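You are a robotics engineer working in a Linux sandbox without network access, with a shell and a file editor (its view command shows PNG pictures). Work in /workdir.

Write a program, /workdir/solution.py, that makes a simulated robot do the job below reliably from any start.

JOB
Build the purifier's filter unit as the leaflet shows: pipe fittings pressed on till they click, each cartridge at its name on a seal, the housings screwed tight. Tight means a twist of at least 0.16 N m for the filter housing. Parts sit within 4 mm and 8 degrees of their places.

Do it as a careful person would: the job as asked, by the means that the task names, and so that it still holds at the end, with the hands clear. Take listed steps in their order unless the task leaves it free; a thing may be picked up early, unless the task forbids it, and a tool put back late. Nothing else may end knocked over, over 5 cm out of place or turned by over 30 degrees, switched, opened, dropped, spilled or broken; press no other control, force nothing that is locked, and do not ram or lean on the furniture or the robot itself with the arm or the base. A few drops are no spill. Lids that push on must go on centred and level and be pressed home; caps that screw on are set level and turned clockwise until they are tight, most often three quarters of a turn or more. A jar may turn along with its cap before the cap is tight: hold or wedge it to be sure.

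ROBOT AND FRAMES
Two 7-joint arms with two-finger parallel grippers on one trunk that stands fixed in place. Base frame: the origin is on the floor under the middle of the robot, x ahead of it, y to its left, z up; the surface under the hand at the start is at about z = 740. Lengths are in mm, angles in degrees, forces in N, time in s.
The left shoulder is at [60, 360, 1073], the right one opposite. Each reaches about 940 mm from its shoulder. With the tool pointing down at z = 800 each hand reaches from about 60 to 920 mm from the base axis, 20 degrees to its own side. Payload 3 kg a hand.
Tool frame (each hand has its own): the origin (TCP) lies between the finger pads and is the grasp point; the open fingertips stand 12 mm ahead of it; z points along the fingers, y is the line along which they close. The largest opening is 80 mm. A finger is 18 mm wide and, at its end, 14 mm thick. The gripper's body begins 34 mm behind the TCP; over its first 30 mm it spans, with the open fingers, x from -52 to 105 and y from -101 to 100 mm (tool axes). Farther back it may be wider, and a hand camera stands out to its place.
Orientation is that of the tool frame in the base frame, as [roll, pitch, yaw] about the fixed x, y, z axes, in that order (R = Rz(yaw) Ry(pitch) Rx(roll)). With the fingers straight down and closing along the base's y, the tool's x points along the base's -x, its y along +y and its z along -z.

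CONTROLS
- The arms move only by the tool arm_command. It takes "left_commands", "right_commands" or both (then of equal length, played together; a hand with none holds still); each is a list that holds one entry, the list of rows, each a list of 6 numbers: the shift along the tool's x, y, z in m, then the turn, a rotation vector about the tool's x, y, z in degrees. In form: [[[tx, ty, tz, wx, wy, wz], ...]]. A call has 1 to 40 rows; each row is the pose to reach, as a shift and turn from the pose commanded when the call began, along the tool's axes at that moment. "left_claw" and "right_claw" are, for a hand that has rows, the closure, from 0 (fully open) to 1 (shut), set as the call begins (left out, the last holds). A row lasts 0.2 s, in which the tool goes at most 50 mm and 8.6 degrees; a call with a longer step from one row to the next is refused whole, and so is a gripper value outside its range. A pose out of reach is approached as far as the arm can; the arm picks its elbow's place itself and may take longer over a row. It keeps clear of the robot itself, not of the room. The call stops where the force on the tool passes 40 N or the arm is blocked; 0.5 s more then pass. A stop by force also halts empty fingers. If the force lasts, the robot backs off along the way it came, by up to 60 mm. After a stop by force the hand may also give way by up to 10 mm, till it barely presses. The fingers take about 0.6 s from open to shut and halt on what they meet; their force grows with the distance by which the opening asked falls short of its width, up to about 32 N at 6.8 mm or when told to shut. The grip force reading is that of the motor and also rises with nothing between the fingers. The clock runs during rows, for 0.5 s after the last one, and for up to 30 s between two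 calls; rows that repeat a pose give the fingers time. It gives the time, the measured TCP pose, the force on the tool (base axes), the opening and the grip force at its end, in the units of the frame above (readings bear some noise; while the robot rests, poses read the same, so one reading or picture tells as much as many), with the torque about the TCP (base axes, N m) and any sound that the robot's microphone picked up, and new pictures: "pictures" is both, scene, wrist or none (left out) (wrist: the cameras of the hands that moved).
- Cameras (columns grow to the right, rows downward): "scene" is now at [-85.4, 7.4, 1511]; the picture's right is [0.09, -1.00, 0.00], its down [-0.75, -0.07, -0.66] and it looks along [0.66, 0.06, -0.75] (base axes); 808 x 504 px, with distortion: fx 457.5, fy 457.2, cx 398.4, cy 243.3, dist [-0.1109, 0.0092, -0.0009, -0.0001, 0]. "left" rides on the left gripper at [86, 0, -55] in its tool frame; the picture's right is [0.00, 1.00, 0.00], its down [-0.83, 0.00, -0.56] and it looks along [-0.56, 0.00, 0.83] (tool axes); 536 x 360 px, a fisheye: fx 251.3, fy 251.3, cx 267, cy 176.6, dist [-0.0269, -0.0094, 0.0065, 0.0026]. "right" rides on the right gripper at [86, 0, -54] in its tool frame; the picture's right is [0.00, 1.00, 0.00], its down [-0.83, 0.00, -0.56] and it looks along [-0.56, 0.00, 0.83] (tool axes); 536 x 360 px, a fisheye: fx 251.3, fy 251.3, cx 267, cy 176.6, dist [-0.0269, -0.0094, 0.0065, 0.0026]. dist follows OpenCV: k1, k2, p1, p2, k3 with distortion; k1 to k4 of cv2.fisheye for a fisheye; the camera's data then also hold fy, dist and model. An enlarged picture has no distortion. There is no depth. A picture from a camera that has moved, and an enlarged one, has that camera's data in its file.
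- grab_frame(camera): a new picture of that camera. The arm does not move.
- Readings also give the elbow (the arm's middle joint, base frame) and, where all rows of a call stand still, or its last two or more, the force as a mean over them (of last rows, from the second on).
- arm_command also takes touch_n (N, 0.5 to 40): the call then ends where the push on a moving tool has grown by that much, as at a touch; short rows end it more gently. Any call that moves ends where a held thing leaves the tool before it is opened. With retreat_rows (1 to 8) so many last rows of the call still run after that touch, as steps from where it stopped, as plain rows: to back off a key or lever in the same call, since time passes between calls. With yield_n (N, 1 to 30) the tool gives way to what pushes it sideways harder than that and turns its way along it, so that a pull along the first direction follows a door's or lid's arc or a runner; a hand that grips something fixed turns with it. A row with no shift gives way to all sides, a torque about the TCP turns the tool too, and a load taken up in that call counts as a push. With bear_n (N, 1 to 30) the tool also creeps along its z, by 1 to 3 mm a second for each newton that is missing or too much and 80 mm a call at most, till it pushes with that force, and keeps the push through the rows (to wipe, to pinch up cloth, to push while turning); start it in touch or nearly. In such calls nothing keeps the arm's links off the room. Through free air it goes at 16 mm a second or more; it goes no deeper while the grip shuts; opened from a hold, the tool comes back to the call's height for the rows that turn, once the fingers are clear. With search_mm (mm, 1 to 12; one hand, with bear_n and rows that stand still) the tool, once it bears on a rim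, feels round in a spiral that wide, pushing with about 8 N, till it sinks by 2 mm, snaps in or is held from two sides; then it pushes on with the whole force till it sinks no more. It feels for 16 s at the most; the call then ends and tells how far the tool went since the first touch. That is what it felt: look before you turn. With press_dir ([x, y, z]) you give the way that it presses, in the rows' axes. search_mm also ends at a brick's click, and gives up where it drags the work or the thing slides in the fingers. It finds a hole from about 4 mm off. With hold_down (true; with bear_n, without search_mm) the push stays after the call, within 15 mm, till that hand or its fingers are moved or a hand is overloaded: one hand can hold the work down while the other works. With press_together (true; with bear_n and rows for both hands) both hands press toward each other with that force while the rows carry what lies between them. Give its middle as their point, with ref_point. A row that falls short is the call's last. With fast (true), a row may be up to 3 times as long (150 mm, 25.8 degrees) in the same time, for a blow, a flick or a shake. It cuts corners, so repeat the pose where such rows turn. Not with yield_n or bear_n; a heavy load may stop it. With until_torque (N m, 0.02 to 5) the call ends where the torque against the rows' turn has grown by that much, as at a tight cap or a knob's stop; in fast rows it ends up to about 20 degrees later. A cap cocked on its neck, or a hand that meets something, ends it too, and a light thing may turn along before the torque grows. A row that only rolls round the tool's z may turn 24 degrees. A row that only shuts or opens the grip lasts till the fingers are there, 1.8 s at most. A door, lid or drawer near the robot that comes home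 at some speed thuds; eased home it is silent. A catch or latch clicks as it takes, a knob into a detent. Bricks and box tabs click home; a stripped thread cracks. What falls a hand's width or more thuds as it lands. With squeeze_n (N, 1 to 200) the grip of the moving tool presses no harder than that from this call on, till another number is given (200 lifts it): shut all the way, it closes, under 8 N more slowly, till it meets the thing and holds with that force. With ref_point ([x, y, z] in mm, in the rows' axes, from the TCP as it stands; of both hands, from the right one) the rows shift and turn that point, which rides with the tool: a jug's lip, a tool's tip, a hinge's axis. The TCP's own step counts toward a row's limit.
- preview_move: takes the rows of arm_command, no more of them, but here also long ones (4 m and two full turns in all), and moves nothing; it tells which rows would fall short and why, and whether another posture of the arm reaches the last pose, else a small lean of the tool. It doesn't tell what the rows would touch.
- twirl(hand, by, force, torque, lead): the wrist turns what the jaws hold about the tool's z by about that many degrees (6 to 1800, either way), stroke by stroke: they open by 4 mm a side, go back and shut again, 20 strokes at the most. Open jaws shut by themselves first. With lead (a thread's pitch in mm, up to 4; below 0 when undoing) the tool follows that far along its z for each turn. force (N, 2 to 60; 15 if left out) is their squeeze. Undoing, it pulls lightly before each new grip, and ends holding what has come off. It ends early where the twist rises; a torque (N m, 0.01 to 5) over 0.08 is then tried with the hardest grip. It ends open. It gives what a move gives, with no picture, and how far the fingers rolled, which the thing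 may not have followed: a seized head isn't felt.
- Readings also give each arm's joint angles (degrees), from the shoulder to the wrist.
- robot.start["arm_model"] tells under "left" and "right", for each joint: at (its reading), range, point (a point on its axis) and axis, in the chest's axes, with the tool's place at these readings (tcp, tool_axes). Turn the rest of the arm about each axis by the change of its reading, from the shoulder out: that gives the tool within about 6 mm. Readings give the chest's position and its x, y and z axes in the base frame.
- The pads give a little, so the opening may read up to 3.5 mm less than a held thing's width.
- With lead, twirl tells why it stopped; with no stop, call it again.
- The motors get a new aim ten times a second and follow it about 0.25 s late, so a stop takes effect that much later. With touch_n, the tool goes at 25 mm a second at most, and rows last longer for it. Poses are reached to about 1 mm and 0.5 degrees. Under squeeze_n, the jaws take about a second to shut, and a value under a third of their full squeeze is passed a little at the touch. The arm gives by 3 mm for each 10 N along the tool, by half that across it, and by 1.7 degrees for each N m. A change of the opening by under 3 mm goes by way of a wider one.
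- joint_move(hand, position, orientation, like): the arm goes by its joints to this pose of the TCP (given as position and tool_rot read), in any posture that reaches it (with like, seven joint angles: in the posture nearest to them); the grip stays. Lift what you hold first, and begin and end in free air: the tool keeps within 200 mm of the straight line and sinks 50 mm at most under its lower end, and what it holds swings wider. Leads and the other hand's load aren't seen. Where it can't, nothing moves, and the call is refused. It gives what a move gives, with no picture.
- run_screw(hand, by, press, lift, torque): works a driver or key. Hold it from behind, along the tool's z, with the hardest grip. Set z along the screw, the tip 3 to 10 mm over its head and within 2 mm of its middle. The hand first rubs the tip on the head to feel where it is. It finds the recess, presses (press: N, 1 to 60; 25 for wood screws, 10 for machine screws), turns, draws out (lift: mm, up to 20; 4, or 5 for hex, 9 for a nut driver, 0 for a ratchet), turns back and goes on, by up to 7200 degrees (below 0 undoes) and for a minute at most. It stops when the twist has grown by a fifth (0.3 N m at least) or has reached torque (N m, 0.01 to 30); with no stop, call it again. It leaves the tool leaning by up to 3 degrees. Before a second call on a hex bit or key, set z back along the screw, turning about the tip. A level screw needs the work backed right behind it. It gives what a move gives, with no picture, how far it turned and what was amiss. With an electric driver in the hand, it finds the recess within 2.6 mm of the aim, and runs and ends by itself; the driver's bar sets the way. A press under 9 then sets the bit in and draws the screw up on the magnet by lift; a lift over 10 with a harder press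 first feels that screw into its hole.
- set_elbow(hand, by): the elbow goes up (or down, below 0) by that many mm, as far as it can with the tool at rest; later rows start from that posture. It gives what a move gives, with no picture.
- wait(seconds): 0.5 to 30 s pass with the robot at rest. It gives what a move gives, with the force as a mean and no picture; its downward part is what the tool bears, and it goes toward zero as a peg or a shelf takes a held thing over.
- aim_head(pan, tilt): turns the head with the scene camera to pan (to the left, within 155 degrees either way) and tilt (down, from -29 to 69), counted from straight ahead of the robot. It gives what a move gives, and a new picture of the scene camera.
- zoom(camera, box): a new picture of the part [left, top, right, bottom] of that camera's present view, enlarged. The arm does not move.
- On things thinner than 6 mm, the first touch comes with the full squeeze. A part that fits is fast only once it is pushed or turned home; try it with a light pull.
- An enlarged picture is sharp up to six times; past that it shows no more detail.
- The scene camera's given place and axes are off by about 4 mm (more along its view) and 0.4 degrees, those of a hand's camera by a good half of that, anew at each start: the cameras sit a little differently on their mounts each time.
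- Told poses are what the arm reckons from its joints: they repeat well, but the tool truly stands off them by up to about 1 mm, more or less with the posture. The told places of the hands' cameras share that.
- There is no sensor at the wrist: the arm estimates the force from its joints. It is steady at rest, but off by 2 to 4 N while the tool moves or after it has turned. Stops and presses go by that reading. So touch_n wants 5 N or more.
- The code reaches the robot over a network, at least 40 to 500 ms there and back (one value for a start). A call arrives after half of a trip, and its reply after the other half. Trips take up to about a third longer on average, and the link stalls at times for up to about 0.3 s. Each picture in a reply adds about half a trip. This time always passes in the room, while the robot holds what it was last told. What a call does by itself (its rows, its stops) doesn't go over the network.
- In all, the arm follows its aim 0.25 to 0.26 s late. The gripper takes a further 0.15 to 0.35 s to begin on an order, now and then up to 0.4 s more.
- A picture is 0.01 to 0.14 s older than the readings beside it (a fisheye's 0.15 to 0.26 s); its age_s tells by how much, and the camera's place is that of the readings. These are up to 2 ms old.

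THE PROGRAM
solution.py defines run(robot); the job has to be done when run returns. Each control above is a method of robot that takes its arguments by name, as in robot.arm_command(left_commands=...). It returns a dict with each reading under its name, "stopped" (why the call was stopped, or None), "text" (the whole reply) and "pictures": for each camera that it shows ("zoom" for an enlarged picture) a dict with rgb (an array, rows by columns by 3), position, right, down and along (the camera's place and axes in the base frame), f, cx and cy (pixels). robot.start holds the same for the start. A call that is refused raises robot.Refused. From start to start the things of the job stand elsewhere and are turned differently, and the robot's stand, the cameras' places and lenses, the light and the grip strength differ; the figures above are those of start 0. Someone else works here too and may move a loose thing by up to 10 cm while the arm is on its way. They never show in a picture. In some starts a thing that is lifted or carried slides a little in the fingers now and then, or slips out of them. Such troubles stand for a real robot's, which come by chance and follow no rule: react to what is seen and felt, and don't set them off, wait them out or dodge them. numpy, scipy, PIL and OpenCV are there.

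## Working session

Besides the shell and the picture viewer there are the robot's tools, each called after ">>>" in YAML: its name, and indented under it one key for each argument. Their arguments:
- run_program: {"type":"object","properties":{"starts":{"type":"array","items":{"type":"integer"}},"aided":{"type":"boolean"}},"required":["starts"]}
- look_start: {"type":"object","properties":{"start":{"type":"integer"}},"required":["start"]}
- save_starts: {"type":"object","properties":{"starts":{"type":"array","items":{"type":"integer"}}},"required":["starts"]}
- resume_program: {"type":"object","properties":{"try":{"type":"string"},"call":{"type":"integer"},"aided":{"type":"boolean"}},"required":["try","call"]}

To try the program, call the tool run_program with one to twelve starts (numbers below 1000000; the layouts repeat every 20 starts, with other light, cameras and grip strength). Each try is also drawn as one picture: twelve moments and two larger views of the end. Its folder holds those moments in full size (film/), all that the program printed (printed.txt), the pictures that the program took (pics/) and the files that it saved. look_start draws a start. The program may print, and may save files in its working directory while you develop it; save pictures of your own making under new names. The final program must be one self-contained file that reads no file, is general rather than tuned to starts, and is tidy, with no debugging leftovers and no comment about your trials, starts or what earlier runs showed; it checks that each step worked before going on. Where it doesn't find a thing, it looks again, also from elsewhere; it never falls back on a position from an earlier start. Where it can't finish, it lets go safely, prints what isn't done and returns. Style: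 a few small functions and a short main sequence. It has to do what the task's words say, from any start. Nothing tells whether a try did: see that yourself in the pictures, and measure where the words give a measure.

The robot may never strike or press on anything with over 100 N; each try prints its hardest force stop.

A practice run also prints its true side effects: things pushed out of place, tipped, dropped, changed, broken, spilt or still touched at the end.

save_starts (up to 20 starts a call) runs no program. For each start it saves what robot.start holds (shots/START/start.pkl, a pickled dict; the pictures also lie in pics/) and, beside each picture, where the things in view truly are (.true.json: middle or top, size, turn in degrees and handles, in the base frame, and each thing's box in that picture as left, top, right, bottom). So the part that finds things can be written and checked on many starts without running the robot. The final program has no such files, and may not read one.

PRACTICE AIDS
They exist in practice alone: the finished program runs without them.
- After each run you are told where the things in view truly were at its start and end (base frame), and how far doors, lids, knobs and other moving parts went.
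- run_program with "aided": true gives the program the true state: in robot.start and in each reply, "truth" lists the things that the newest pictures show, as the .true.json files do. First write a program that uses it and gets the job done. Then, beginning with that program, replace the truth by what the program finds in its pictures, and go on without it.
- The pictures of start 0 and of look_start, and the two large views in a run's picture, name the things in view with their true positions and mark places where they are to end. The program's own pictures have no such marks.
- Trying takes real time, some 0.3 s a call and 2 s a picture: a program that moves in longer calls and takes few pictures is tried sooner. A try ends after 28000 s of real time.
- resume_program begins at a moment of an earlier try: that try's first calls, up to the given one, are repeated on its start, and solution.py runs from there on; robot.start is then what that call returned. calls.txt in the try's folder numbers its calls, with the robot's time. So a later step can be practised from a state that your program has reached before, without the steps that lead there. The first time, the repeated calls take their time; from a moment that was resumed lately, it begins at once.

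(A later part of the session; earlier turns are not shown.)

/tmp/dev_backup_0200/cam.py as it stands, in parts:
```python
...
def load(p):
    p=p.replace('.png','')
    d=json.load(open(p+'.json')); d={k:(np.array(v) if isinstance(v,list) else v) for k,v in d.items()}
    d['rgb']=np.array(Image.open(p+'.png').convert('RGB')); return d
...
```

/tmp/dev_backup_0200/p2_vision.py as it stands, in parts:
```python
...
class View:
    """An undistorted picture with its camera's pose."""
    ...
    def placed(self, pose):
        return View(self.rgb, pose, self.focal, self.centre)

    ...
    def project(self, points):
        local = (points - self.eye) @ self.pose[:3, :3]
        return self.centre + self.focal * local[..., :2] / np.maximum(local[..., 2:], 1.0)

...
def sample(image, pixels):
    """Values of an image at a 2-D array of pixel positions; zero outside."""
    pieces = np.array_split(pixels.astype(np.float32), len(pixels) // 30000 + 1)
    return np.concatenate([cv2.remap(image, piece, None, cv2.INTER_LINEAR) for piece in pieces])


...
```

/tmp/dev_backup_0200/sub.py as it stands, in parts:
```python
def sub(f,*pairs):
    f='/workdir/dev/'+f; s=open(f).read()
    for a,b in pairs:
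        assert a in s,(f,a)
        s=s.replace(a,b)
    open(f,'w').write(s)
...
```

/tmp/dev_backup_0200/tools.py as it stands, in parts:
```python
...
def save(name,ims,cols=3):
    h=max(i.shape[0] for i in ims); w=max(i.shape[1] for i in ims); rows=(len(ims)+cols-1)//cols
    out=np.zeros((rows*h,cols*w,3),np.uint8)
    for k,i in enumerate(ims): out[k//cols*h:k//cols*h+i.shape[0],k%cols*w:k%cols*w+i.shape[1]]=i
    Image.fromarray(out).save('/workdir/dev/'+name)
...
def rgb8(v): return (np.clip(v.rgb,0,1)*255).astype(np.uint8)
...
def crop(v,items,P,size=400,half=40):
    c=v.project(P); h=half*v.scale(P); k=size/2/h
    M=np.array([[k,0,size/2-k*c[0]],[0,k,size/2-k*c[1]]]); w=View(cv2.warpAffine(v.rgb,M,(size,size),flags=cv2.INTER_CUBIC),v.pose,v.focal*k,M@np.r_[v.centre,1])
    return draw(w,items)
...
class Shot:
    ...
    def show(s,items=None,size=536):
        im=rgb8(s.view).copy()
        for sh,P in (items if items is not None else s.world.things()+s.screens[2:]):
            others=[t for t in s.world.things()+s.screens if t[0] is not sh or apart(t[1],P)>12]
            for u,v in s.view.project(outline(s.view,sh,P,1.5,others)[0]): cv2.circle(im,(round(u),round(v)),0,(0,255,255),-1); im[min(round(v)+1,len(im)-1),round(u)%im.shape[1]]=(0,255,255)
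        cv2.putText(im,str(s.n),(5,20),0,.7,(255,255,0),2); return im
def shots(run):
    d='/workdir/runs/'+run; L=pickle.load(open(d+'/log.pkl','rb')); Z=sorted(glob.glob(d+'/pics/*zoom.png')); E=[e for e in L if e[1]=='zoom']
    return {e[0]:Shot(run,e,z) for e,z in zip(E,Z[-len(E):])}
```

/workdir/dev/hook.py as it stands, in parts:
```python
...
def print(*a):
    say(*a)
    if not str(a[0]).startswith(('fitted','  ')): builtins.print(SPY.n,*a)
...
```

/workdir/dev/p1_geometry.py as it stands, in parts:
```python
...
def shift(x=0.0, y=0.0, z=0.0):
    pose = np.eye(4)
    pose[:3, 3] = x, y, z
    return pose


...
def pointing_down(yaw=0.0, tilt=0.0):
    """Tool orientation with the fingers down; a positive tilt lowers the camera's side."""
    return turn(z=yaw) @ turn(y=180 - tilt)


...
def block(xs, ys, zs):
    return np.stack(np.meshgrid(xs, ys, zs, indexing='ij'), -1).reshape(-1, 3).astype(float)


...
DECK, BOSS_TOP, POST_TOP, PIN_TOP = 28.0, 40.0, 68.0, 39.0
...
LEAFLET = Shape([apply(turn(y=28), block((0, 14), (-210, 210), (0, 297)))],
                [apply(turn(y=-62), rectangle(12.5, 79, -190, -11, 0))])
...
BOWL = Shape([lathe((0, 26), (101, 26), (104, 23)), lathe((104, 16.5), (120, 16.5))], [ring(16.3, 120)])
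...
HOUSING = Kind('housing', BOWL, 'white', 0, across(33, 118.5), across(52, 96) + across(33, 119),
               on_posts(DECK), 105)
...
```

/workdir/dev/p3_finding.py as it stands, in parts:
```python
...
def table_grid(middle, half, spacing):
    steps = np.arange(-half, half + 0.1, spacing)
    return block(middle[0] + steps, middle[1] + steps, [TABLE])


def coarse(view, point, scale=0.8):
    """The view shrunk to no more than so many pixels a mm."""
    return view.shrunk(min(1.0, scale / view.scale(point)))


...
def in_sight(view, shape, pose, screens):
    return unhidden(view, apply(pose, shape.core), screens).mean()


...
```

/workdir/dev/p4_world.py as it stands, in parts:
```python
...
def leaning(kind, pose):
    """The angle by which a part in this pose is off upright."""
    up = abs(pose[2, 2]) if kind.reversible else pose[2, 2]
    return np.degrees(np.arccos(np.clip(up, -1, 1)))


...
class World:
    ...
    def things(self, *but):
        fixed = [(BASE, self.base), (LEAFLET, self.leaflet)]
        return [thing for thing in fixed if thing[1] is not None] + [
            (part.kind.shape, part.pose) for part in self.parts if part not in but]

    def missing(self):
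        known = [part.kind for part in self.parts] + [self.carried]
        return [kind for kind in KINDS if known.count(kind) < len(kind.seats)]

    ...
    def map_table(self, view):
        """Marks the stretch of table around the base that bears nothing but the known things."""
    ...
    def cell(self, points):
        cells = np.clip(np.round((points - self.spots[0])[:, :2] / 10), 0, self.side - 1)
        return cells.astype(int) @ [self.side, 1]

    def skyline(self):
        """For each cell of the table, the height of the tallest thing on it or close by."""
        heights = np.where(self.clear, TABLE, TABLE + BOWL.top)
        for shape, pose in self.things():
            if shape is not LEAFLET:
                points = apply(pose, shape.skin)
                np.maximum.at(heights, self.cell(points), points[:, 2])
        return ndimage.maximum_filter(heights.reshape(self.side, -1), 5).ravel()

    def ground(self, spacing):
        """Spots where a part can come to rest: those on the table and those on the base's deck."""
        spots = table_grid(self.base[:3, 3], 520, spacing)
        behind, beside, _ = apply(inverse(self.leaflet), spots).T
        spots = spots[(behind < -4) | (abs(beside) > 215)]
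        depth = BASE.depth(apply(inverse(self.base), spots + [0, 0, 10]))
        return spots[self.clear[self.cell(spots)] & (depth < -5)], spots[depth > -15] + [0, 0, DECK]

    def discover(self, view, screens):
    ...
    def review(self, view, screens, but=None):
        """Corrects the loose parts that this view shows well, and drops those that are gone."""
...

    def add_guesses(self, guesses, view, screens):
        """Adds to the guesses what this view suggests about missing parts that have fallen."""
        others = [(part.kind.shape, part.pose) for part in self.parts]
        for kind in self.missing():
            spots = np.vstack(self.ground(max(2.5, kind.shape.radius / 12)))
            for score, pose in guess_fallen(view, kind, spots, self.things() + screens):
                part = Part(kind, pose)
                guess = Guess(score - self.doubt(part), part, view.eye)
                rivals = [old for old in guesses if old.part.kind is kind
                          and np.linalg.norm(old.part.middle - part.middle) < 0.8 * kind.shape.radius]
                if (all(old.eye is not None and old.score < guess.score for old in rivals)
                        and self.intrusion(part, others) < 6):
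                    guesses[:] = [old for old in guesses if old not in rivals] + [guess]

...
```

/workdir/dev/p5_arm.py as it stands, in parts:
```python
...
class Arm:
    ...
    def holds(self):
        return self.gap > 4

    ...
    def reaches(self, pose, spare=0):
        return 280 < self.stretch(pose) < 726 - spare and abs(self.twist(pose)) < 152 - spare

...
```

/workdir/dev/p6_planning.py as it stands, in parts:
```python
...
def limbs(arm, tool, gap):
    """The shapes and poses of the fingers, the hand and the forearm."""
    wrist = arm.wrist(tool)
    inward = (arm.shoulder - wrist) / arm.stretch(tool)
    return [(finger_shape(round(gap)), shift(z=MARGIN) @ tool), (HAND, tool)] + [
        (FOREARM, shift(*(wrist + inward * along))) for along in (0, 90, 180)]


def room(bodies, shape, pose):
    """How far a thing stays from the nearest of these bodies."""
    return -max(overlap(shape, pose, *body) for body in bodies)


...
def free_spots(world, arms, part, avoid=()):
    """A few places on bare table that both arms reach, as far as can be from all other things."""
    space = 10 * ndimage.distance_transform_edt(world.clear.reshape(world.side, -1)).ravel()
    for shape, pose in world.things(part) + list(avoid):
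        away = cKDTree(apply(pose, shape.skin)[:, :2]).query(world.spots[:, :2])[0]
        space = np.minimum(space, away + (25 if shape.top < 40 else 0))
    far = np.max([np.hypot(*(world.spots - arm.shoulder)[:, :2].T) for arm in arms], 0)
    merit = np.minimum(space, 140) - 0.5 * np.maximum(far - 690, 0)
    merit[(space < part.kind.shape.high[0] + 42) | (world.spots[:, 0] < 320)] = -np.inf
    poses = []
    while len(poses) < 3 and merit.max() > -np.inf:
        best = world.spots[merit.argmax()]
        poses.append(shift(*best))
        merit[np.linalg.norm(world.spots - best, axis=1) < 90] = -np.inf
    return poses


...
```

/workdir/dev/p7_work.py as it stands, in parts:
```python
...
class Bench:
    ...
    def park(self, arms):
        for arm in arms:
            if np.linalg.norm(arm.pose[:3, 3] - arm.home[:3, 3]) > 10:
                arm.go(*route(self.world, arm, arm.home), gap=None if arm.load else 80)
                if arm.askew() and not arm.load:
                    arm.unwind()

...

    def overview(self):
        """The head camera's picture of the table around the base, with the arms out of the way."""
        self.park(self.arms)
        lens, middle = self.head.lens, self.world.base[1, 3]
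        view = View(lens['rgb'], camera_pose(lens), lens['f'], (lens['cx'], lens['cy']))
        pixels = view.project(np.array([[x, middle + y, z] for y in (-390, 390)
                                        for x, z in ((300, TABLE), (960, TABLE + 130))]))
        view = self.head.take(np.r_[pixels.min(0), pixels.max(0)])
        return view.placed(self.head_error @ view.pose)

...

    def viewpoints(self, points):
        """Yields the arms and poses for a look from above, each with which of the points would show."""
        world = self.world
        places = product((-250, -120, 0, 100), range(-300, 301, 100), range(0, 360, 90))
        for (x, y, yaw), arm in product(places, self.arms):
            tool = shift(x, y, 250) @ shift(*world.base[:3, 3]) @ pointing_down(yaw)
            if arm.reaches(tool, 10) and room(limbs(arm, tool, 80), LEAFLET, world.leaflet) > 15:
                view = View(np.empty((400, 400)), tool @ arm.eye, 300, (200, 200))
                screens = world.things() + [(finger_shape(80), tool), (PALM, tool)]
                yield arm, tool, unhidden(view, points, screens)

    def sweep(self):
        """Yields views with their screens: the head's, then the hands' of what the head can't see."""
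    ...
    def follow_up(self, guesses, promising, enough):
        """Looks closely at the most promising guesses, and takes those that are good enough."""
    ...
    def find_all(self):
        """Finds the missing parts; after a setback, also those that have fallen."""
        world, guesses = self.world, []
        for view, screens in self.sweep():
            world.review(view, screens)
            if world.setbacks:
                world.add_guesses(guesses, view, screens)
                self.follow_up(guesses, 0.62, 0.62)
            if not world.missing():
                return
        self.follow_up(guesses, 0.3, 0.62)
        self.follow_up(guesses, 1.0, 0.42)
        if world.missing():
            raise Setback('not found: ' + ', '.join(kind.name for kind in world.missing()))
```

```bash
cd /workdir && awk -F'[][ ]' '$2>=185 && $2<=275' runs/015_start104/dev.txt | cut -c1-200; echo; awk -F'[][ ]' '$2>=160 && $2<=260' runs/015_start20/dev.txt | cut -c1-200; echo;  awk -F'[][ ]' '$2>=215 && $2<=260' runs/015_start101/dev.txt | cut -c1-200
```

```text
[185 376s]   load [-0.77  0.02 63.18] tilt 0.3 sup 0.80 ('err', array([ 1.3, -0.1, -0.2]), 'true tilt', 0)
[188 379s]   load [-0.11  0.1  62.79] tilt 0.4 sup 0.81 ('err', array([ 0.9,  0.4, -0.6]), 'true tilt', 0)
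[189 381s]   lined up [489.93 169.9  802.79] ('base err', array([-0.6,  0.7, -0.4]), np.float64(0.2))
[190 383s]   call {'touch_n': 5} [489.8, 169.6, 802.6] [-0.6, 0.8, -0.6] 34.6 stopped in row 3 (left hand): the force on the tool changed by as much as w []
[194 386s] PICK blue elbow left [627. 421.] -> [665.  12. 768.] grip 32/13 cost 60 tilt 15 yaw -35->0
[202 408s]   gripped gap 11.9 None
[206 418s]   load [ 6.4  -0.08 37.59] tilt 15.9 sup 0.80 None
[206 418s] setback: the way down is blocked
[209 426s]   load [ 7.49 -0.35 35.43] tilt 0.9 sup 0.80 None
[212 430s]   load [ 7.9  -0.07 35.62] tilt 0.6 sup 0.77 None
[213 432s]   lined up [ 436.61 -206.17  774.74] ('base err', array([ 0.4,  1. , -0.1]), np.float64(0.3))
[214 434s]   call {'touch_n': 5} [436.6, -206.7, 775.2] [0.3, 0.4, -0.9] 11.6 stopped in row 3 (left hand): the force on the tool changed by as much as w []
[229 475s]   level 1 0.73
[229 475s]   GUESS blue elbow 0.81 [ 413. -235.  752.] lean 97 None
[234 503s] PICK blue elbow left [ 428. -229.] -> [ 433. -194.  749.] grip 26/22 cost 199 tilt 0 yaw -146->-90
[243 526s]   gripped gap 21.3 None
[246 532s]   load [22.67  4.22  8.13] tilt 92.6 sup 0.69 None
[249 535s]   load [23.04  4.27  7.72] tilt 93.1 sup 0.81 None
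[250 537s]   lined up [ 428.67 -216.08  758.44] ('base err', array([ 1.3, -1.8, -0.7]), np.float64(0.4))
[251 538s]   call {'touch_n': 5} [428.3, -215.7, 757.0] [-0.2, -1.5, 1.3] 21.3 stopped in row 3 (left hand): the force on the tool changed by as much as w []
[257 553s] PICK blue elbow right [ 432. -193.] -> [ 431. -205.  742.] grip 27/22 cost 94 tilt 20 yaw -269->-240
[265 572s]   gripped gap 22.1 None
[268 579s]   load [-24.6   -4.58  19.05] tilt 7.9 sup 0.57 None
[271 585s]   load [-24.63  -4.77  19.08] tilt 12.2 sup 0.74 None
[272 587s]   lined up [ 426.21 -204.86  773.49] ('base err', array([ 1.3, -1.8, -0.7]), np.float64(0.4))

[160 329s]   lined up [640.55 145.86 797.33] ('base err', array([-0.4,  0.7, -0.6]), np.float64(-0.2))
[161 331s]   call {'touch_n': 6} [640.6, 145.4, 798.0] [1.7, -2.5, 2.3] 12.2  ['heard: snap']
[162 333s]   pushed [ 0.25 -0.26  0.67] heard: snap
[167 339s] fitted: orange elbow
[172 353s] PICK blue elbow left [545.  23.] -> [ 403. -172.  740.] grip 37/22 cost 136 tilt 0 yaw -171->-120
[175 361s] setback: things stand otherwise than planned
[180 370s] PICK housing left [419.  -1.] -> [ 400. -170.  740.] grip 118/33 cost 11 tilt -0 yaw -15->-90
[189 390s]   gripped gap 33.1 ('err', array([ 1.8, -0.4]))
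[192 396s]   load [ -0.03  -0.83 118.38] tilt 1.0 sup 0.83 ('err', array([-0.1, -1.1, -0.1]), 'true tilt', 1)
[195 399s]   load [ -0.22  -0.8  118.38] tilt 0.2 sup 0.76 ('err', array([ 0.1, -1.6, -0.4]), 'true tilt', 0)
[196 401s]   lined up [ 399.92 -171.18  858.38] ('base err', array([-1.8,  0.1, -0.7]), np.float64(-0.2))
[197 403s]   call {'touch_n': 5} [400.1, -171.7, 858.2] [-0.5, -0.3, -0.8] 33.1 stopped in row 3 (left hand): the force on the tool changed by as much as w []
[203 415s] PICK blue elbow right [549.  23.] -> [ 639. -119.  767.] grip 32/13 cost 56 tilt -15 yaw -140->-0
[206 425s] setback: things stand otherwise than planned
[211 436s] PICK membrane cartridge left [581.  82.] -> [380. 120. 740.] grip 63/36 cost 16 tilt -0 yaw -180->-120
[220 460s]   gripped gap 35.5 ('err', array([-2.6, -1.1]))
[223 466s]   load [ 1.97  0.2  62.7 ] tilt 0.5 sup 0.98 ('err', array([ 0.1, -0.9,  1. ]), 'true tilt', 0)
[226 470s]   load [ 2.1   0.31 62.5 ] tilt 0.4 sup 0.98 ('err', array([ 0.4, -1. ,  0.5]), 'true tilt', 1)
[227 472s]   lined up [379.15 118.59 802.51] ('base err', array([-1.9,  0.2, -0.8]), np.float64(-0.3))
[228 473s]   call {'touch_n': 5} [379.6, 119.0, 803.4] [-0.3, 0.2, 0.1] 35.5 stopped in row 3 (left hand): the force on the tool changed by as much as w []
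[233 483s] PICK blue elbow right [544.  23.] -> [ 639. -119.  767.] grip 32/13 cost 121 tilt -15 yaw 88->-180
[242 504s]   gripped gap 12.0 None
[245 510s]   load [-13.62  -0.43  35.91] tilt 7.9 sup 0.83 None
[248 514s]   load [-13.01  -0.31  35.42] tilt 0.4 sup 0.96 None
[249 516s]   lined up [ 648.52 -118.18  804.12] ('base err', array([-1.3,  1. , -0.6]), np.float64(0.1))
[250 518s]   call {'touch_n': 6} [648.3, -118.4, 809.5] [-0.2, -0.9, 0.7] 12.0 stopped in row 5 (right hand): the force on the tool changed by as much as  []
[251 520s]   pushed [ 1.08  0.08 -3.52] 
[256 528s]   call {'bear_n': 20} [649.0, -118.1, 804.1] [-5.4, -4.4, 20.2] 12.0  ['heard: snap']

[215 420s]   pushed [0.27 0.48 0.94] heard: snap
[220 425s] fitted: orange elbow
[223 428s] PICK blue elbow right [779. -89.] -> [ 410. -114.  740.] grip 39/13 cost 94 tilt -15 yaw -264->90
[231 443s]   FORGET blue elbow [778. -83. 756.]
[231 443s] setback: the fingers missed the part
[238 455s] PICK blue elbow right [783. -89.] -> [452. 227. 740.] grip 30/22 cost 114 tilt -0 yaw 10->30
[247 478s]   gripped gap 21.5 None
[250 484s]   load [-0.77 -5.79 31.81] tilt 1.0 sup 0.86 None
[253 488s]   load [-0.19 -5.69 31.23] tilt 0.6 sup 0.83 None
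[254 489s]   lined up [449.57 231.81 771.27] ('base err', array([-1.8, -0.8,  1.1]), np.float64(0.2))
[259 492s] PICK blue elbow right [451. 226.] -> [ 641. -140.  769.] grip 33/13 cost 113 tilt 30 yaw -238->-179
```

```bash
cd /workdir && export OMP_NUM_THREADS=1 OPENBLAS_NUM_THREADS=1; cat > dev/t29.py <<'E'
import pickle,sys,glob,numpy as np
for d in sorted(glob.glob('/workdir/runs/01[2345]_start*')):
    try: L=pickle.load(open(d+'/log.pkl','rb'))
    except Exception as e: continue
    first={}; tools=[]
    ks=None
    for n,name,kw,r,st in L:
        for h in('left','right'):
            if h+'_position' in r and r[h+'_position'][2]<880: tools.append(r[h+'_position'][:2])
        T=r.get('truth',[])
        if T and ks is None: ks=T[0].keys()
        seen=first.setdefault('all',[])
        for t in T:
            c=np.array(t['centre'])
            if any(nm==t['name'] and np.linalg.norm(c-o)<8 for nm,o in seen): continue
            near=min([np.hypot(*(c[:2]-p)) for p in tools],default=999)
            if n>20 and near>25 and t['foot_top_z'][0]<745: print(d[-13:],n,t['name'],c,'tilt',t['tilt'],'near %.0f'%near)
            seen.append((t['name'],c))
print(ks)
E
python3 dev/t29.py
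```

```text
s/012_start20 467 carbon cartridge [572. 210. 758.] tilt 90 near 36
s/012_start23 114 filter base [716.  41. 774.] tilt 0 near 37
s/013_start40 75 filter housing [560.   6. 801.] tilt 153 near 275
s/013_start40 76 filter housing [543.  65. 766.] tilt 90 near 228
s/013_start40 93 filter housing [497.  58. 766.] tilt 90 near 259
s/013_start40 93 filter housing [608.  10. 790.] tilt 128 near 259
s/013_start40 94 filter housing [478.  51. 766.] tilt 90 near 276
s/013_start40 94 filter housing [590. -33. 779.] tilt 113 near 243
s/013_start40 94 link pipe [415.   8. 757.] tilt 0 near 350
s/013_start40 147 mineral cartridge [ 694. -193.  758.] tilt 90 near 58
s/013_start40 183 link pipe [608.  20. 758.] tilt 170 near 69
s/013_start42 164 carbon cartridge [789.  44. 758.] tilt 90 near 167
s/013_start42 165 carbon cartridge [797.  44. 758.] tilt 90 near 171
s/013_start42 185 link pipe [618.  63. 748.] tilt 97 near 94
s/013_start42 202 link pipe [599.  28. 748.] tilt 97 near 64
s/013_start42 202 link pipe [638.  65. 763.] tilt 111 near 91
s/013_start42 258 link pipe [636.  55. 762.] tilt 97 near 90
s/013_start42 295 membrane cartridge [804. 104. 773.] tilt 119 near 227
s/013_start42 295 link pipe [623.  78. 757.] tilt 180 near 77
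s/013_start46 93 filter housing [777.  66. 783.] tilt 119 near 186
s/013_start46 94 filter housing [782.  82. 781.] tilt 117 near 203
s/013_start46 126 carbon cartridge [807. 114. 758.] tilt 90 near 238
s/013_start46 126 filter housing [781.  54. 781.] tilt 116 near 175
s/013_start46 165 link pipe [586. 271. 757.] tilt 180 near 101
s/013_start46 183 link pipe [595. 184. 748.] tilt 97 near 61
s/013_start47 72 filter housing [776. 348. 778.] tilt 107 near 76
s/013_start47 73 filter housing [800. 316. 766.] tilt 90 near 112
s/013_start47 90 sediment cartridge [479.  63. 761.] tilt 85 near 210
s/013_start47 90 filter housing [586. 161. 780.] tilt 113 near 212
s/013_start47 91 filter housing [484. 217. 766.] tilt 90 near 237
s/013_start47 91 link pipe [446. 229. 757.] tilt 0 near 257
s/013_start47 93 filter housing [503. 211. 766.] tilt 90 near 228
s/013_start47 105 carbon cartridge [742. 496. 758.] tilt 90 near 53
s/013_start47 122 membrane cartridge [553. 260. 758.] tilt 90 near 94
s/013_start47 137 filter housing [492. 214. 766.] tilt 90 near 73
s/013_start47 153 link pipe [579. 198. 748.] tilt 97 near 156
s/013_start47 190 filter housing [476. 218. 766.] tilt 90 near 59
s/014_start20 839 filter base [675.  14. 774.] tilt 0 near 34
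s/014_start57 364 rubber seal [487. 194. 745.] tilt 0 near 56
s/014_start63 120 filter base [713.  41. 774.] tilt 0 near 33
s/014_start63 390 rubber seal [650. 320. 745.] tilt 0 near 67
/015_start104 574 filter housing [761. 304. 804.] tilt 35 near 56
/015_start108 25 filter base [715.  71. 774.] tilt 0 near 44
s/015_start20 521 filter housing [624. 332. 766.] tilt 90 near 74
s/015_start20 522 filter housing [603. 388. 767.] tilt 90 near 121
dict_keys(['name', 'centre', 'size', 'yaw', 'tilt', 'foot_top_z'])
```

```bash
cd /workdir && awk -F'[][ ]' '$2>=355 && $2<=385' runs/014_start57/dev.txt | cut -c1-200; echo; awk -F'[][ ]' '$2>=380 && $2<=410' runs/014_start63/dev.txt | cut -c1-200; python3 - <<'E'
import pickle
for d,n in(('014_start57',364),('014_start63',390)):
    L=pickle.load(open('/workdir/runs/'+d+'/log.pkl','rb'))
    last=None
    for k,name,kw,r,st in L:
        if n-12<=k<=n+3 and r.get('truth'): print(d,k,[t['centre'] for t in r['truth'] if 'seal' in t['name']])
E
```

```text
[362 701s]   gripped gap 26.8 ('err', array([ 1.3, -0.6]))
[364 706s]   call {} [613.7, 173.2, 839.5] [0.7, -0.8, -0.9] 0.0 stopped in row 14 (left hand): the held thing left the tool; the commanded  []
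[364 706s] setback: stopped in row 14 (left hand): the held thing left the tool; the commanded pose is now the measured one
[370 715s] PICK seal left [488. 195.] -> [706. 156. 780.] grip 14/28 cost 34 tilt 0 yaw -90->-15
[378 734s]   gripped gap 26.8 ('err', array([ 0.9, -1.6]))
[381 739s]   load [ 0.88  0.12 12.62] tilt 0.4 sup 0.99 ('err', array([1.7, 0.2, 0.8]), 'true tilt', 1)
[384 741s]   load [ 1.39  0.1  12.13] tilt 0.5 sup 0.99 ('err', array([1.4, 0.3, 0.9]), 'true tilt', 1)
[385 742s]   lined up [706.97 155.16 792.92] ('base err', array([ 1.1, -0.8,  0.8]), np.float64(0.5))

[380 647s]    seat restrictor [-0.1 -0.2 -2.4] [ 0. -0. -0.] 0.85 0.72
[380 647s] fitted: restrictor
[386 657s] PICK seal left [657. 255.] -> [720. 154. 780.] grip 14/28 cost 26 tilt -0 yaw -75->-68
[391 673s]   FORGET seal [657. 253. 745.]
[391 673s] setback: things stand otherwise than planned
[397 684s] PICK seal left [518. 168.] -> [720. 154. 780.] grip 14/28 cost 31 tilt -0 yaw -0->-83
[406 705s]   gripped gap 27.0 ('err', array([1. , 0.3]))
[409 710s]   load [-0.49 -0.04 14.16] tilt 0.5 sup 1.00 ('err', array([ 0.4, -0.6, -0.4]), 'true tilt', 1)
014_start57 352 [[649.0, -58.0, 785.0], [668.0, 12.0, 785.0], [353.0, 223.0, 745.0], [686.0, 84.0, 785.0]]
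014_start57 353 [[649.0, -58.0, 785.0], [668.0, 12.0, 785.0], [353.0, 223.0, 745.0], [686.0, 84.0, 785.0]]
014_start57 354 [[649.0, -58.0, 785.0], [668.0, 12.0, 785.0], [353.0, 223.0, 745.0], [686.0, 84.0, 785.0]]
014_start57 355 [[649.0, -58.0, 785.0], [668.0, 12.0, 785.0], [353.0, 223.0, 745.0], [686.0, 84.0, 785.0]]
014_start57 356 [[649.0, -58.0, 785.0], [668.0, 12.0, 785.0], [353.0, 223.0, 745.0], [686.0, 84.0, 785.0]]
014_start57 357 [[649.0, -58.0, 785.0], [668.0, 12.0, 785.0], [353.0, 223.0, 745.0], [686.0, 84.0, 785.0]]
014_start57 358 [[649.0, -58.0, 785.0], [668.0, 12.0, 785.0], [353.0, 223.0, 745.0], [686.0, 84.0, 785.0]]
014_start57 359 [[649.0, -58.0, 785.0], [668.0, 12.0, 785.0], [353.0, 223.0, 745.0], [686.0, 84.0, 785.0]]
014_start57 360 [[649.0, -58.0, 785.0], [668.0, 12.0, 785.0], [353.0, 223.0, 745.0], [686.0, 84.0, 785.0]]
014_start57 361 [[649.0, -58.0, 785.0], [668.0, 12.0, 785.0], [353.0, 223.0, 745.0], [686.0, 84.0, 785.0]]
014_start57 362 [[649.0, -58.0, 785.0], [668.0, 12.0, 785.0], [353.0, 223.0, 746.0], [686.0, 84.0, 785.0]]
014_start57 363 [[649.0, -58.0, 785.0], [668.0, 12.0, 785.0], [353.0, 223.0, 765.0], [686.0, 84.0, 785.0]]
014_start57 364 [[649.0, -58.0, 785.0], [668.0, 12.0, 785.0], [487.0, 194.0, 745.0], [686.0, 84.0, 785.0]]
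014_start57 365 [[649.0, -58.0, 785.0], [668.0, 12.0, 785.0], [487.0, 194.0, 745.0], [686.0, 84.0, 785.0]]
014_start57 366 [[649.0, -58.0, 785.0], [668.0, 12.0, 785.0], [487.0, 194.0, 745.0], [686.0, 84.0, 785.0]]
014_start57 367 [[649.0, -58.0, 785.0], [668.0, 12.0, 785.0], [487.0, 194.0, 745.0], [686.0, 84.0, 785.0]]
014_start63 378 [[519.0, 167.0, 745.0], [551.0, -209.0, 745.0], [657.0, 254.0, 745.0], [603.0, -227.0, 745.0]]
014_start63 379 [[519.0, 167.0, 745.0], [551.0, -209.0, 745.0], [657.0, 254.0, 745.0], [603.0, -227.0, 745.0]]
014_start63 380 [[519.0, 167.0, 745.0], [551.0, -209.0, 745.0], [657.0, 254.0, 745.0], [603.0, -227.0, 745.0]]
014_start63 381 [[519.0, 167.0, 745.0], [551.0, -209.0, 745.0], [657.0, 254.0, 745.0], [603.0, -227.0, 745.0]]
014_start63 382 [[519.0, 167.0, 745.0], [551.0, -209.0, 745.0], [657.0, 254.0, 745.0], [603.0, -227.0, 745.0]]
014_start63 383 [[519.0, 167.0, 745.0], [551.0, -209.0, 745.0], [657.0, 254.0, 745.0], [603.0, -227.0, 745.0]]
014_start63 384 [[519.0, 167.0, 745.0], [551.0, -209.0, 745.0], [657.0, 254.0, 745.0], [603.0, -227.0, 745.0]]
014_start63 385 [[519.0, 167.0, 745.0], [551.0, -209.0, 745.0], [657.0, 254.0, 745.0], [603.0, -227.0, 745.0]]
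014_start63 386 [[519.0, 167.0, 745.0], [551.0, -209.0, 745.0], [657.0, 254.0, 745.0], [603.0, -227.0, 745.0]]
014_start63 387 [[519.0, 167.0, 745.0], [551.0, -209.0, 745.0], [657.0, 254.0, 745.0], [603.0, -227.0, 745.0]]
014_start63 388 [[519.0, 167.0, 745.0], [551.0, -209.0, 745.0], [657.0, 254.0, 745.0], [603.0, -227.0, 745.0]]
014_start63 389 [[519.0, 167.0, 745.0], [551.0, -209.0, 745.0], [657.0, 254.0, 745.0], [603.0, -227.0, 745.0]]
014_start63 390 [[519.0, 167.0, 745.0], [551.0, -209.0, 745.0], [650.0, 320.0, 745.0], [603.0, -227.0, 745.0]]
014_start63 391 [[519.0, 167.0, 745.0], [551.0, -209.0, 745.0], [650.0, 320.0, 745.0], [603.0, -227.0, 745.0]]
014_start63 392 [[519.0, 167.0, 745.0], [551.0, -209.0, 745.0], [650.0, 320.0, 745.0], [603.0, -227.0, 745.0]]
014_start63 393 [[519.0, 167.0, 745.0], [551.0, -209.0, 745.0], [650.0, 320.0, 745.0], [603.0, -227.0, 745.0]]
```

```bash
cd /workdir && export OMP_NUM_THREADS=1 OPENBLAS_NUM_THREADS=1; cp -r dev /tmp/dev_backup_0445; python3 - <<'E'
exec(open('/workdir/dev/sub.py').read())
sub('p4_world.py',
('''    def ground(self, spacing):
        """Spots where a part can come to rest: those on the table and those on the base's deck."""
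        spots = table_grid(self.base[:3, 3], 520, spacing)
''','''    def ground(self, spacing, beyond=0):
        """Spots where a part can come to rest: on or so far beyond the clear table, and on the deck."""
        spots = table_grid(self.base[:3, 3], 520 + beyond, spacing)
'''),
('''        return spots[self.clear[self.cell(spots)] & (depth < -5)], spots[depth > -15] + [0, 0, DECK]
''','''        outside = self.distance_to(self.clear)[self.cell(spots)]
        return spots[(outside <= beyond) & (depth < -5)], spots[depth > -15] + [0, 0, DECK]
'''),
('''    def skyline(self):
''','''    def distance_to(self, cells):
        """For each cell of the table, how far it is from the nearest of these."""
        return 10 * ndimage.distance_transform_edt(~cells.reshape(self.side, -1)).ravel()

    def skyline(self):
'''),
('def add_guesses(self, guesses, view, screens):','def add_guesses(self, guesses, view, screens, beyond=0):'),
('self.ground(max(2.5, kind.shape.radius / 12))','self.ground(max(2.5, kind.shape.radius / 12), beyond)'))
sub('p6_planning.py',
('10 * ndimage.distance_transform_edt(world.clear.reshape(world.side, -1)).ravel()','world.distance_to(~world.clear)'))
sub('p7_work.py',
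('''    def overview(self):
        """The head camera's picture of the table around the base, with the arms out of the way."""
        self.park(self.arms)
        lens, middle = self.head.lens, self.world.base[1, 3]
''','''    def overview(self, aside=0):
        """The head camera's picture of the table around the base, with the arms out of the way."""
        self.park(self.arms)
        lens, middle = self.head.lens, self.world.base[1, 3] + aside
'''),
('''    def viewpoints(self, points):
        """Yields the arms and poses for a look from above, each with which of the points would show."""
        world = self.world
        places = product((-250, -120, 0, 100), range(-300, 301, 100), range(0, 360, 90))
        for (x, y, yaw), arm in product(places, self.arms):
            tool = shift(x, y, 250) @ shift(*world.base[:3, 3]) @ pointing_down(yaw)
            if arm.reaches(tool, 10) and room(limbs(arm, tool, 80), LEAFLET, world.leaflet) > 15:
''','''    def viewpoints(self, points):
        """Yields the arms and poses for a look from above, each with which of the points would show."""
        world = self.world
        places = world.base[:3, 3] + block((-250, -120, 0, 100), range(-500, 501, 100), [250])
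        for place, yaw, arm in product(places[world.clear[world.cell(places)]], range(0, 360, 90), self.arms):
            tool = shift(*place) @ pointing_down(yaw)
            if arm.reaches(tool, 10) and room(limbs(arm, tool, 80), LEAFLET, world.leaflet) > 15:
'''),
('''        """Finds the missing parts; after a setback, also those that have fallen."""
        world, guesses = self.world, []
        for view, screens in self.sweep():
            world.review(view, screens)
''','''        """Finds the missing parts; after a setback, also those that have fallen or rolled away."""
        world, guesses, seen = self.world, [], []
        for view, screens in self.sweep():
            seen.append((view, screens))
            world.review(view, screens)
'''),
('''        self.follow_up(guesses, 0.3, 0.62)
''','''        self.follow_up(guesses, 0.3, 0.62)
        if world.missing() and world.setbacks:
            for view, screens in seen + [(self.overview(aside), []) for aside in (-300, 300)]:
                world.add_guesses(guesses, view, screens, beyond=150)
            self.follow_up(guesses, 0.3, 0.62)
'''))
E
cat dev/all.py dev/sub.py; cat > dev/t30.py <<'E'
exec(open('/workdir/dev/all.py').read())
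S=shots('015_start20')
first=[s for s in S.values() if 'first_survey' in s.where and s.cam=='scene'][-1]
s2=[s for s in S.values() if s.n>first.n][0]
w0=s2.world; w0.map_table(View(first.view.rgb,s2.st['head'][0]@first.view.pose,first.view.focal,first.view.centre))
g=[]; w=S[526].world; w.clear=w0.clear
for beyond in (0,150):
  t=time.time()
  for n,s in S.items():
    if 521<n<551 and 'sweep' in s.where: w.add_guesses(g,s.view,s.screens,beyond)
  print(beyond,time.time()-t)
  for q in sorted(g,key=lambda q:-q.score)[:12]: print('  %.2f'%q.score,q.part.middle.round(),round(leaning(HOUSING,q.part.pose)),q.eye.round())
  if not beyond:
    for q in sorted(g,key=lambda q:-q.score)[:8]: q.eye=None; q.score=0.1
cv2.imwrite('/workdir/dev/a.png',cv2.resize(w.clear.reshape(w.side,-1)[::-1,::-1].astype(np.uint8)*255,None,fx=4,fy=4,interpolation=0))
E
python3 dev/t30.py
```

```text
import sys; sys.path.insert(0,'/workdir')
import glob
for f in sorted(glob.glob('/workdir/dev/p[1-9]_*.py'))+['/workdir/dev/tools.py']: exec(compile(open(f).read(),f,'exec'))
def sub(f,*pairs):
    f='/workdir/dev/'+f; s=open(f).read()
    for a,b in pairs:
        assert a in s,(f,a)
        s=s.replace(a,b)
    open(f,'w').write(s)
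def cut(f,a,b,new):
    f='/workdir/dev/'+f; s=open(f).read(); i=s.index(a); j=s.index(b,i) if b else len(s)
    open(f,'w').write(s[:i]+new+s[j:])
0 25.18240261077881
  0.44 [749. 343. 771.] 93 [ 778. -374. 1047.]
  0.40 [ 638. -115.  796.] 96 [ 558. -375. 1047.]
  0.40 [1025.  316.  772.] 89 [ 475.  216. 1046.]
  0.39 [685. 343. 769.] 93 [ 558. -375. 1047.]
  0.38 [627.  53. 799.] 91 [ 343. -284. 1046.]
  0.36 [624. 115. 798.] 93 [ 345.  216. 1045.]
  0.35 [793. 176. 766.] 96 [ 345.  216. 1045.]
  0.33 [817.  85. 769.] 88 [ 343. -284. 1046.]
  0.28 [686.  86. 826.] 179 [ 343. -284. 1046.]
  0.28 [1042. -187.  766.] 96 [ 693. -285. 1047.]
  0.27 [619. -13. 797.] 97 [ 345.  216. 1045.]
  0.26 [ 688. -141.  795.] 98 [ 778. -374. 1047.]
150 31.936828136444092
  0.84 [ 651. -387.  768.] 88 [ 778. -374. 1047.]
  0.56 [ 693. -389.  799.] 177 [ 778. -374. 1047.]
  0.55 [ 524. -507.  771.] 96 [ 343. -284. 1046.]
  0.52 [ 586. -519.  766.] 91 [ 343. -284. 1046.]
  0.51 [ 523. -421.  773.] 89 [ 343. -284. 1046.]
  0.51 [ 637. -500.  767.] 95 [ 343. -284. 1046.]
  0.50 [ 563. -383.  770.] 88 [ 343. -284. 1046.]
  0.49 [601. 391. 767.] 90 [ 865.  112. 1044.]
  0.45 [ 605. -445.  767.] 91 [ -79.   -5. 1509.]
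  0.44 [428. 449. 800.] 2 [ 345.  216. 1045.]
  0.37 [ 671. -447.  770.] 90 [ -79.   -5. 1509.]
  0.36 [509. 466. 799.] 0 [ 865.  112. 1044.]
```

```bash
cd /workdir && export OMP_NUM_THREADS=1 OPENBLAS_NUM_THREADS=1; cat >> dev/t30.py <<'E'
ims=[]
for q in sorted(g,key=lambda q:-q.score)[:8]:
    s=[s for s in S.values() if 521<s.n<551 and np.allclose(s.view.eye,q.eye)][0]
    ims.append(crop(s.view,[(BOWL,q.part.pose)],q.part.middle,380,110)); print(s.n,in_sight(s.view,BOWL,q.part.pose,w.things()+s.screens))
save('a.png',ims,4)
E
python3 dev/t30.py | tail -8
```

```text
526 0.9333333333333333
526 0.8833333333333333
547 0.75
547 0.9166666666666666
547 1.0
547 0.9166666666666666
547 1.0
543 1.0
```

View /workdir/dev/a.png

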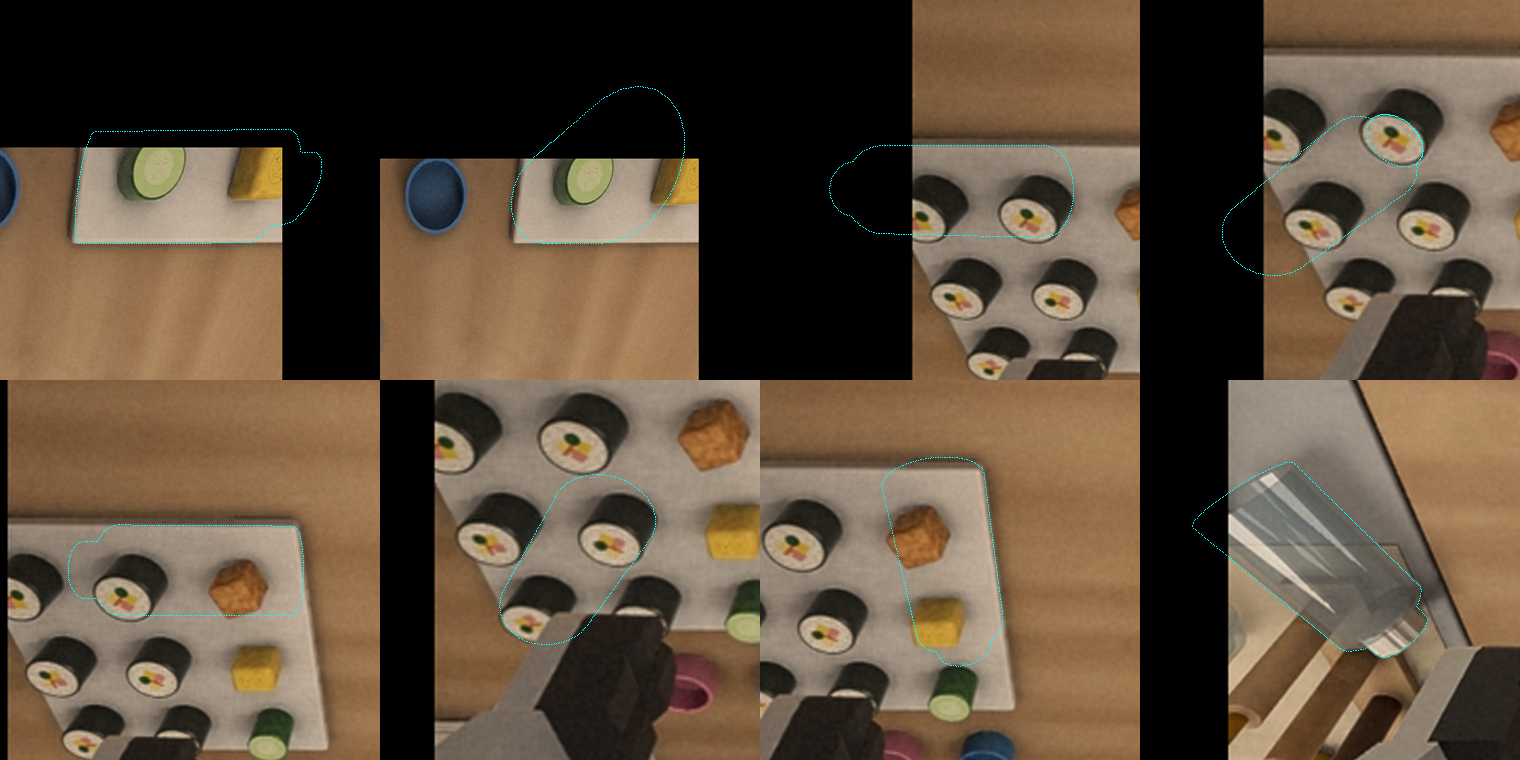

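```bash
cd /workdir && export OMP_NUM_THREADS=1 OPENBLAS_NUM_THREADS=1; cat > dev/t31.py <<'E'
exec(open('/workdir/dev/all.py').read())
S=shots('015_start20')
a=[s for s in S.values() if 'first_survey' in s.where and s.cam=='scene'][-1]; b=S[524]
A=a.view.placed(b.view.pose); B=b.view
print(A.rgb.shape,B.rgb.shape,A.focal,B.focal)
A,B=(coarse(v,np.array([650,0,740.]),0.46) for v in (A,B))
w=b.world; pts=w.spots[:,None]+block([-3,3],[-3,3],[10])
d=np.linalg.norm((sample(A.tones,A.project(pts))-sample(B.tones,B.project(pts))).mean(1),axis=1)*B.holds(B.project(w.spots))
print(np.percentile(d[d>0],[25,50,75,90]))
D=d.reshape(w.side,-1)[::-1,::-1]
ims=[cv2.resize(np.dstack([np.clip(D/0.3,0,1)*255]*3).astype(np.uint8),None,fx=4,fy=4,interpolation=0), cv2.resize(np.dstack([(D>0.08)*255]*3).astype(np.uint8),None,fx=4,fy=4,interpolation=0),cv2.resize(rgb8(A),(564,350)),cv2.resize(rgb8(B),(564,350))]
save('a.png',ims,2)
E
python3 dev/t31.py
```

```text
(507, 808, 3) (507, 808, 3) 824.1 827.3
[0.01 0.02 0.05 0.3 ]
```

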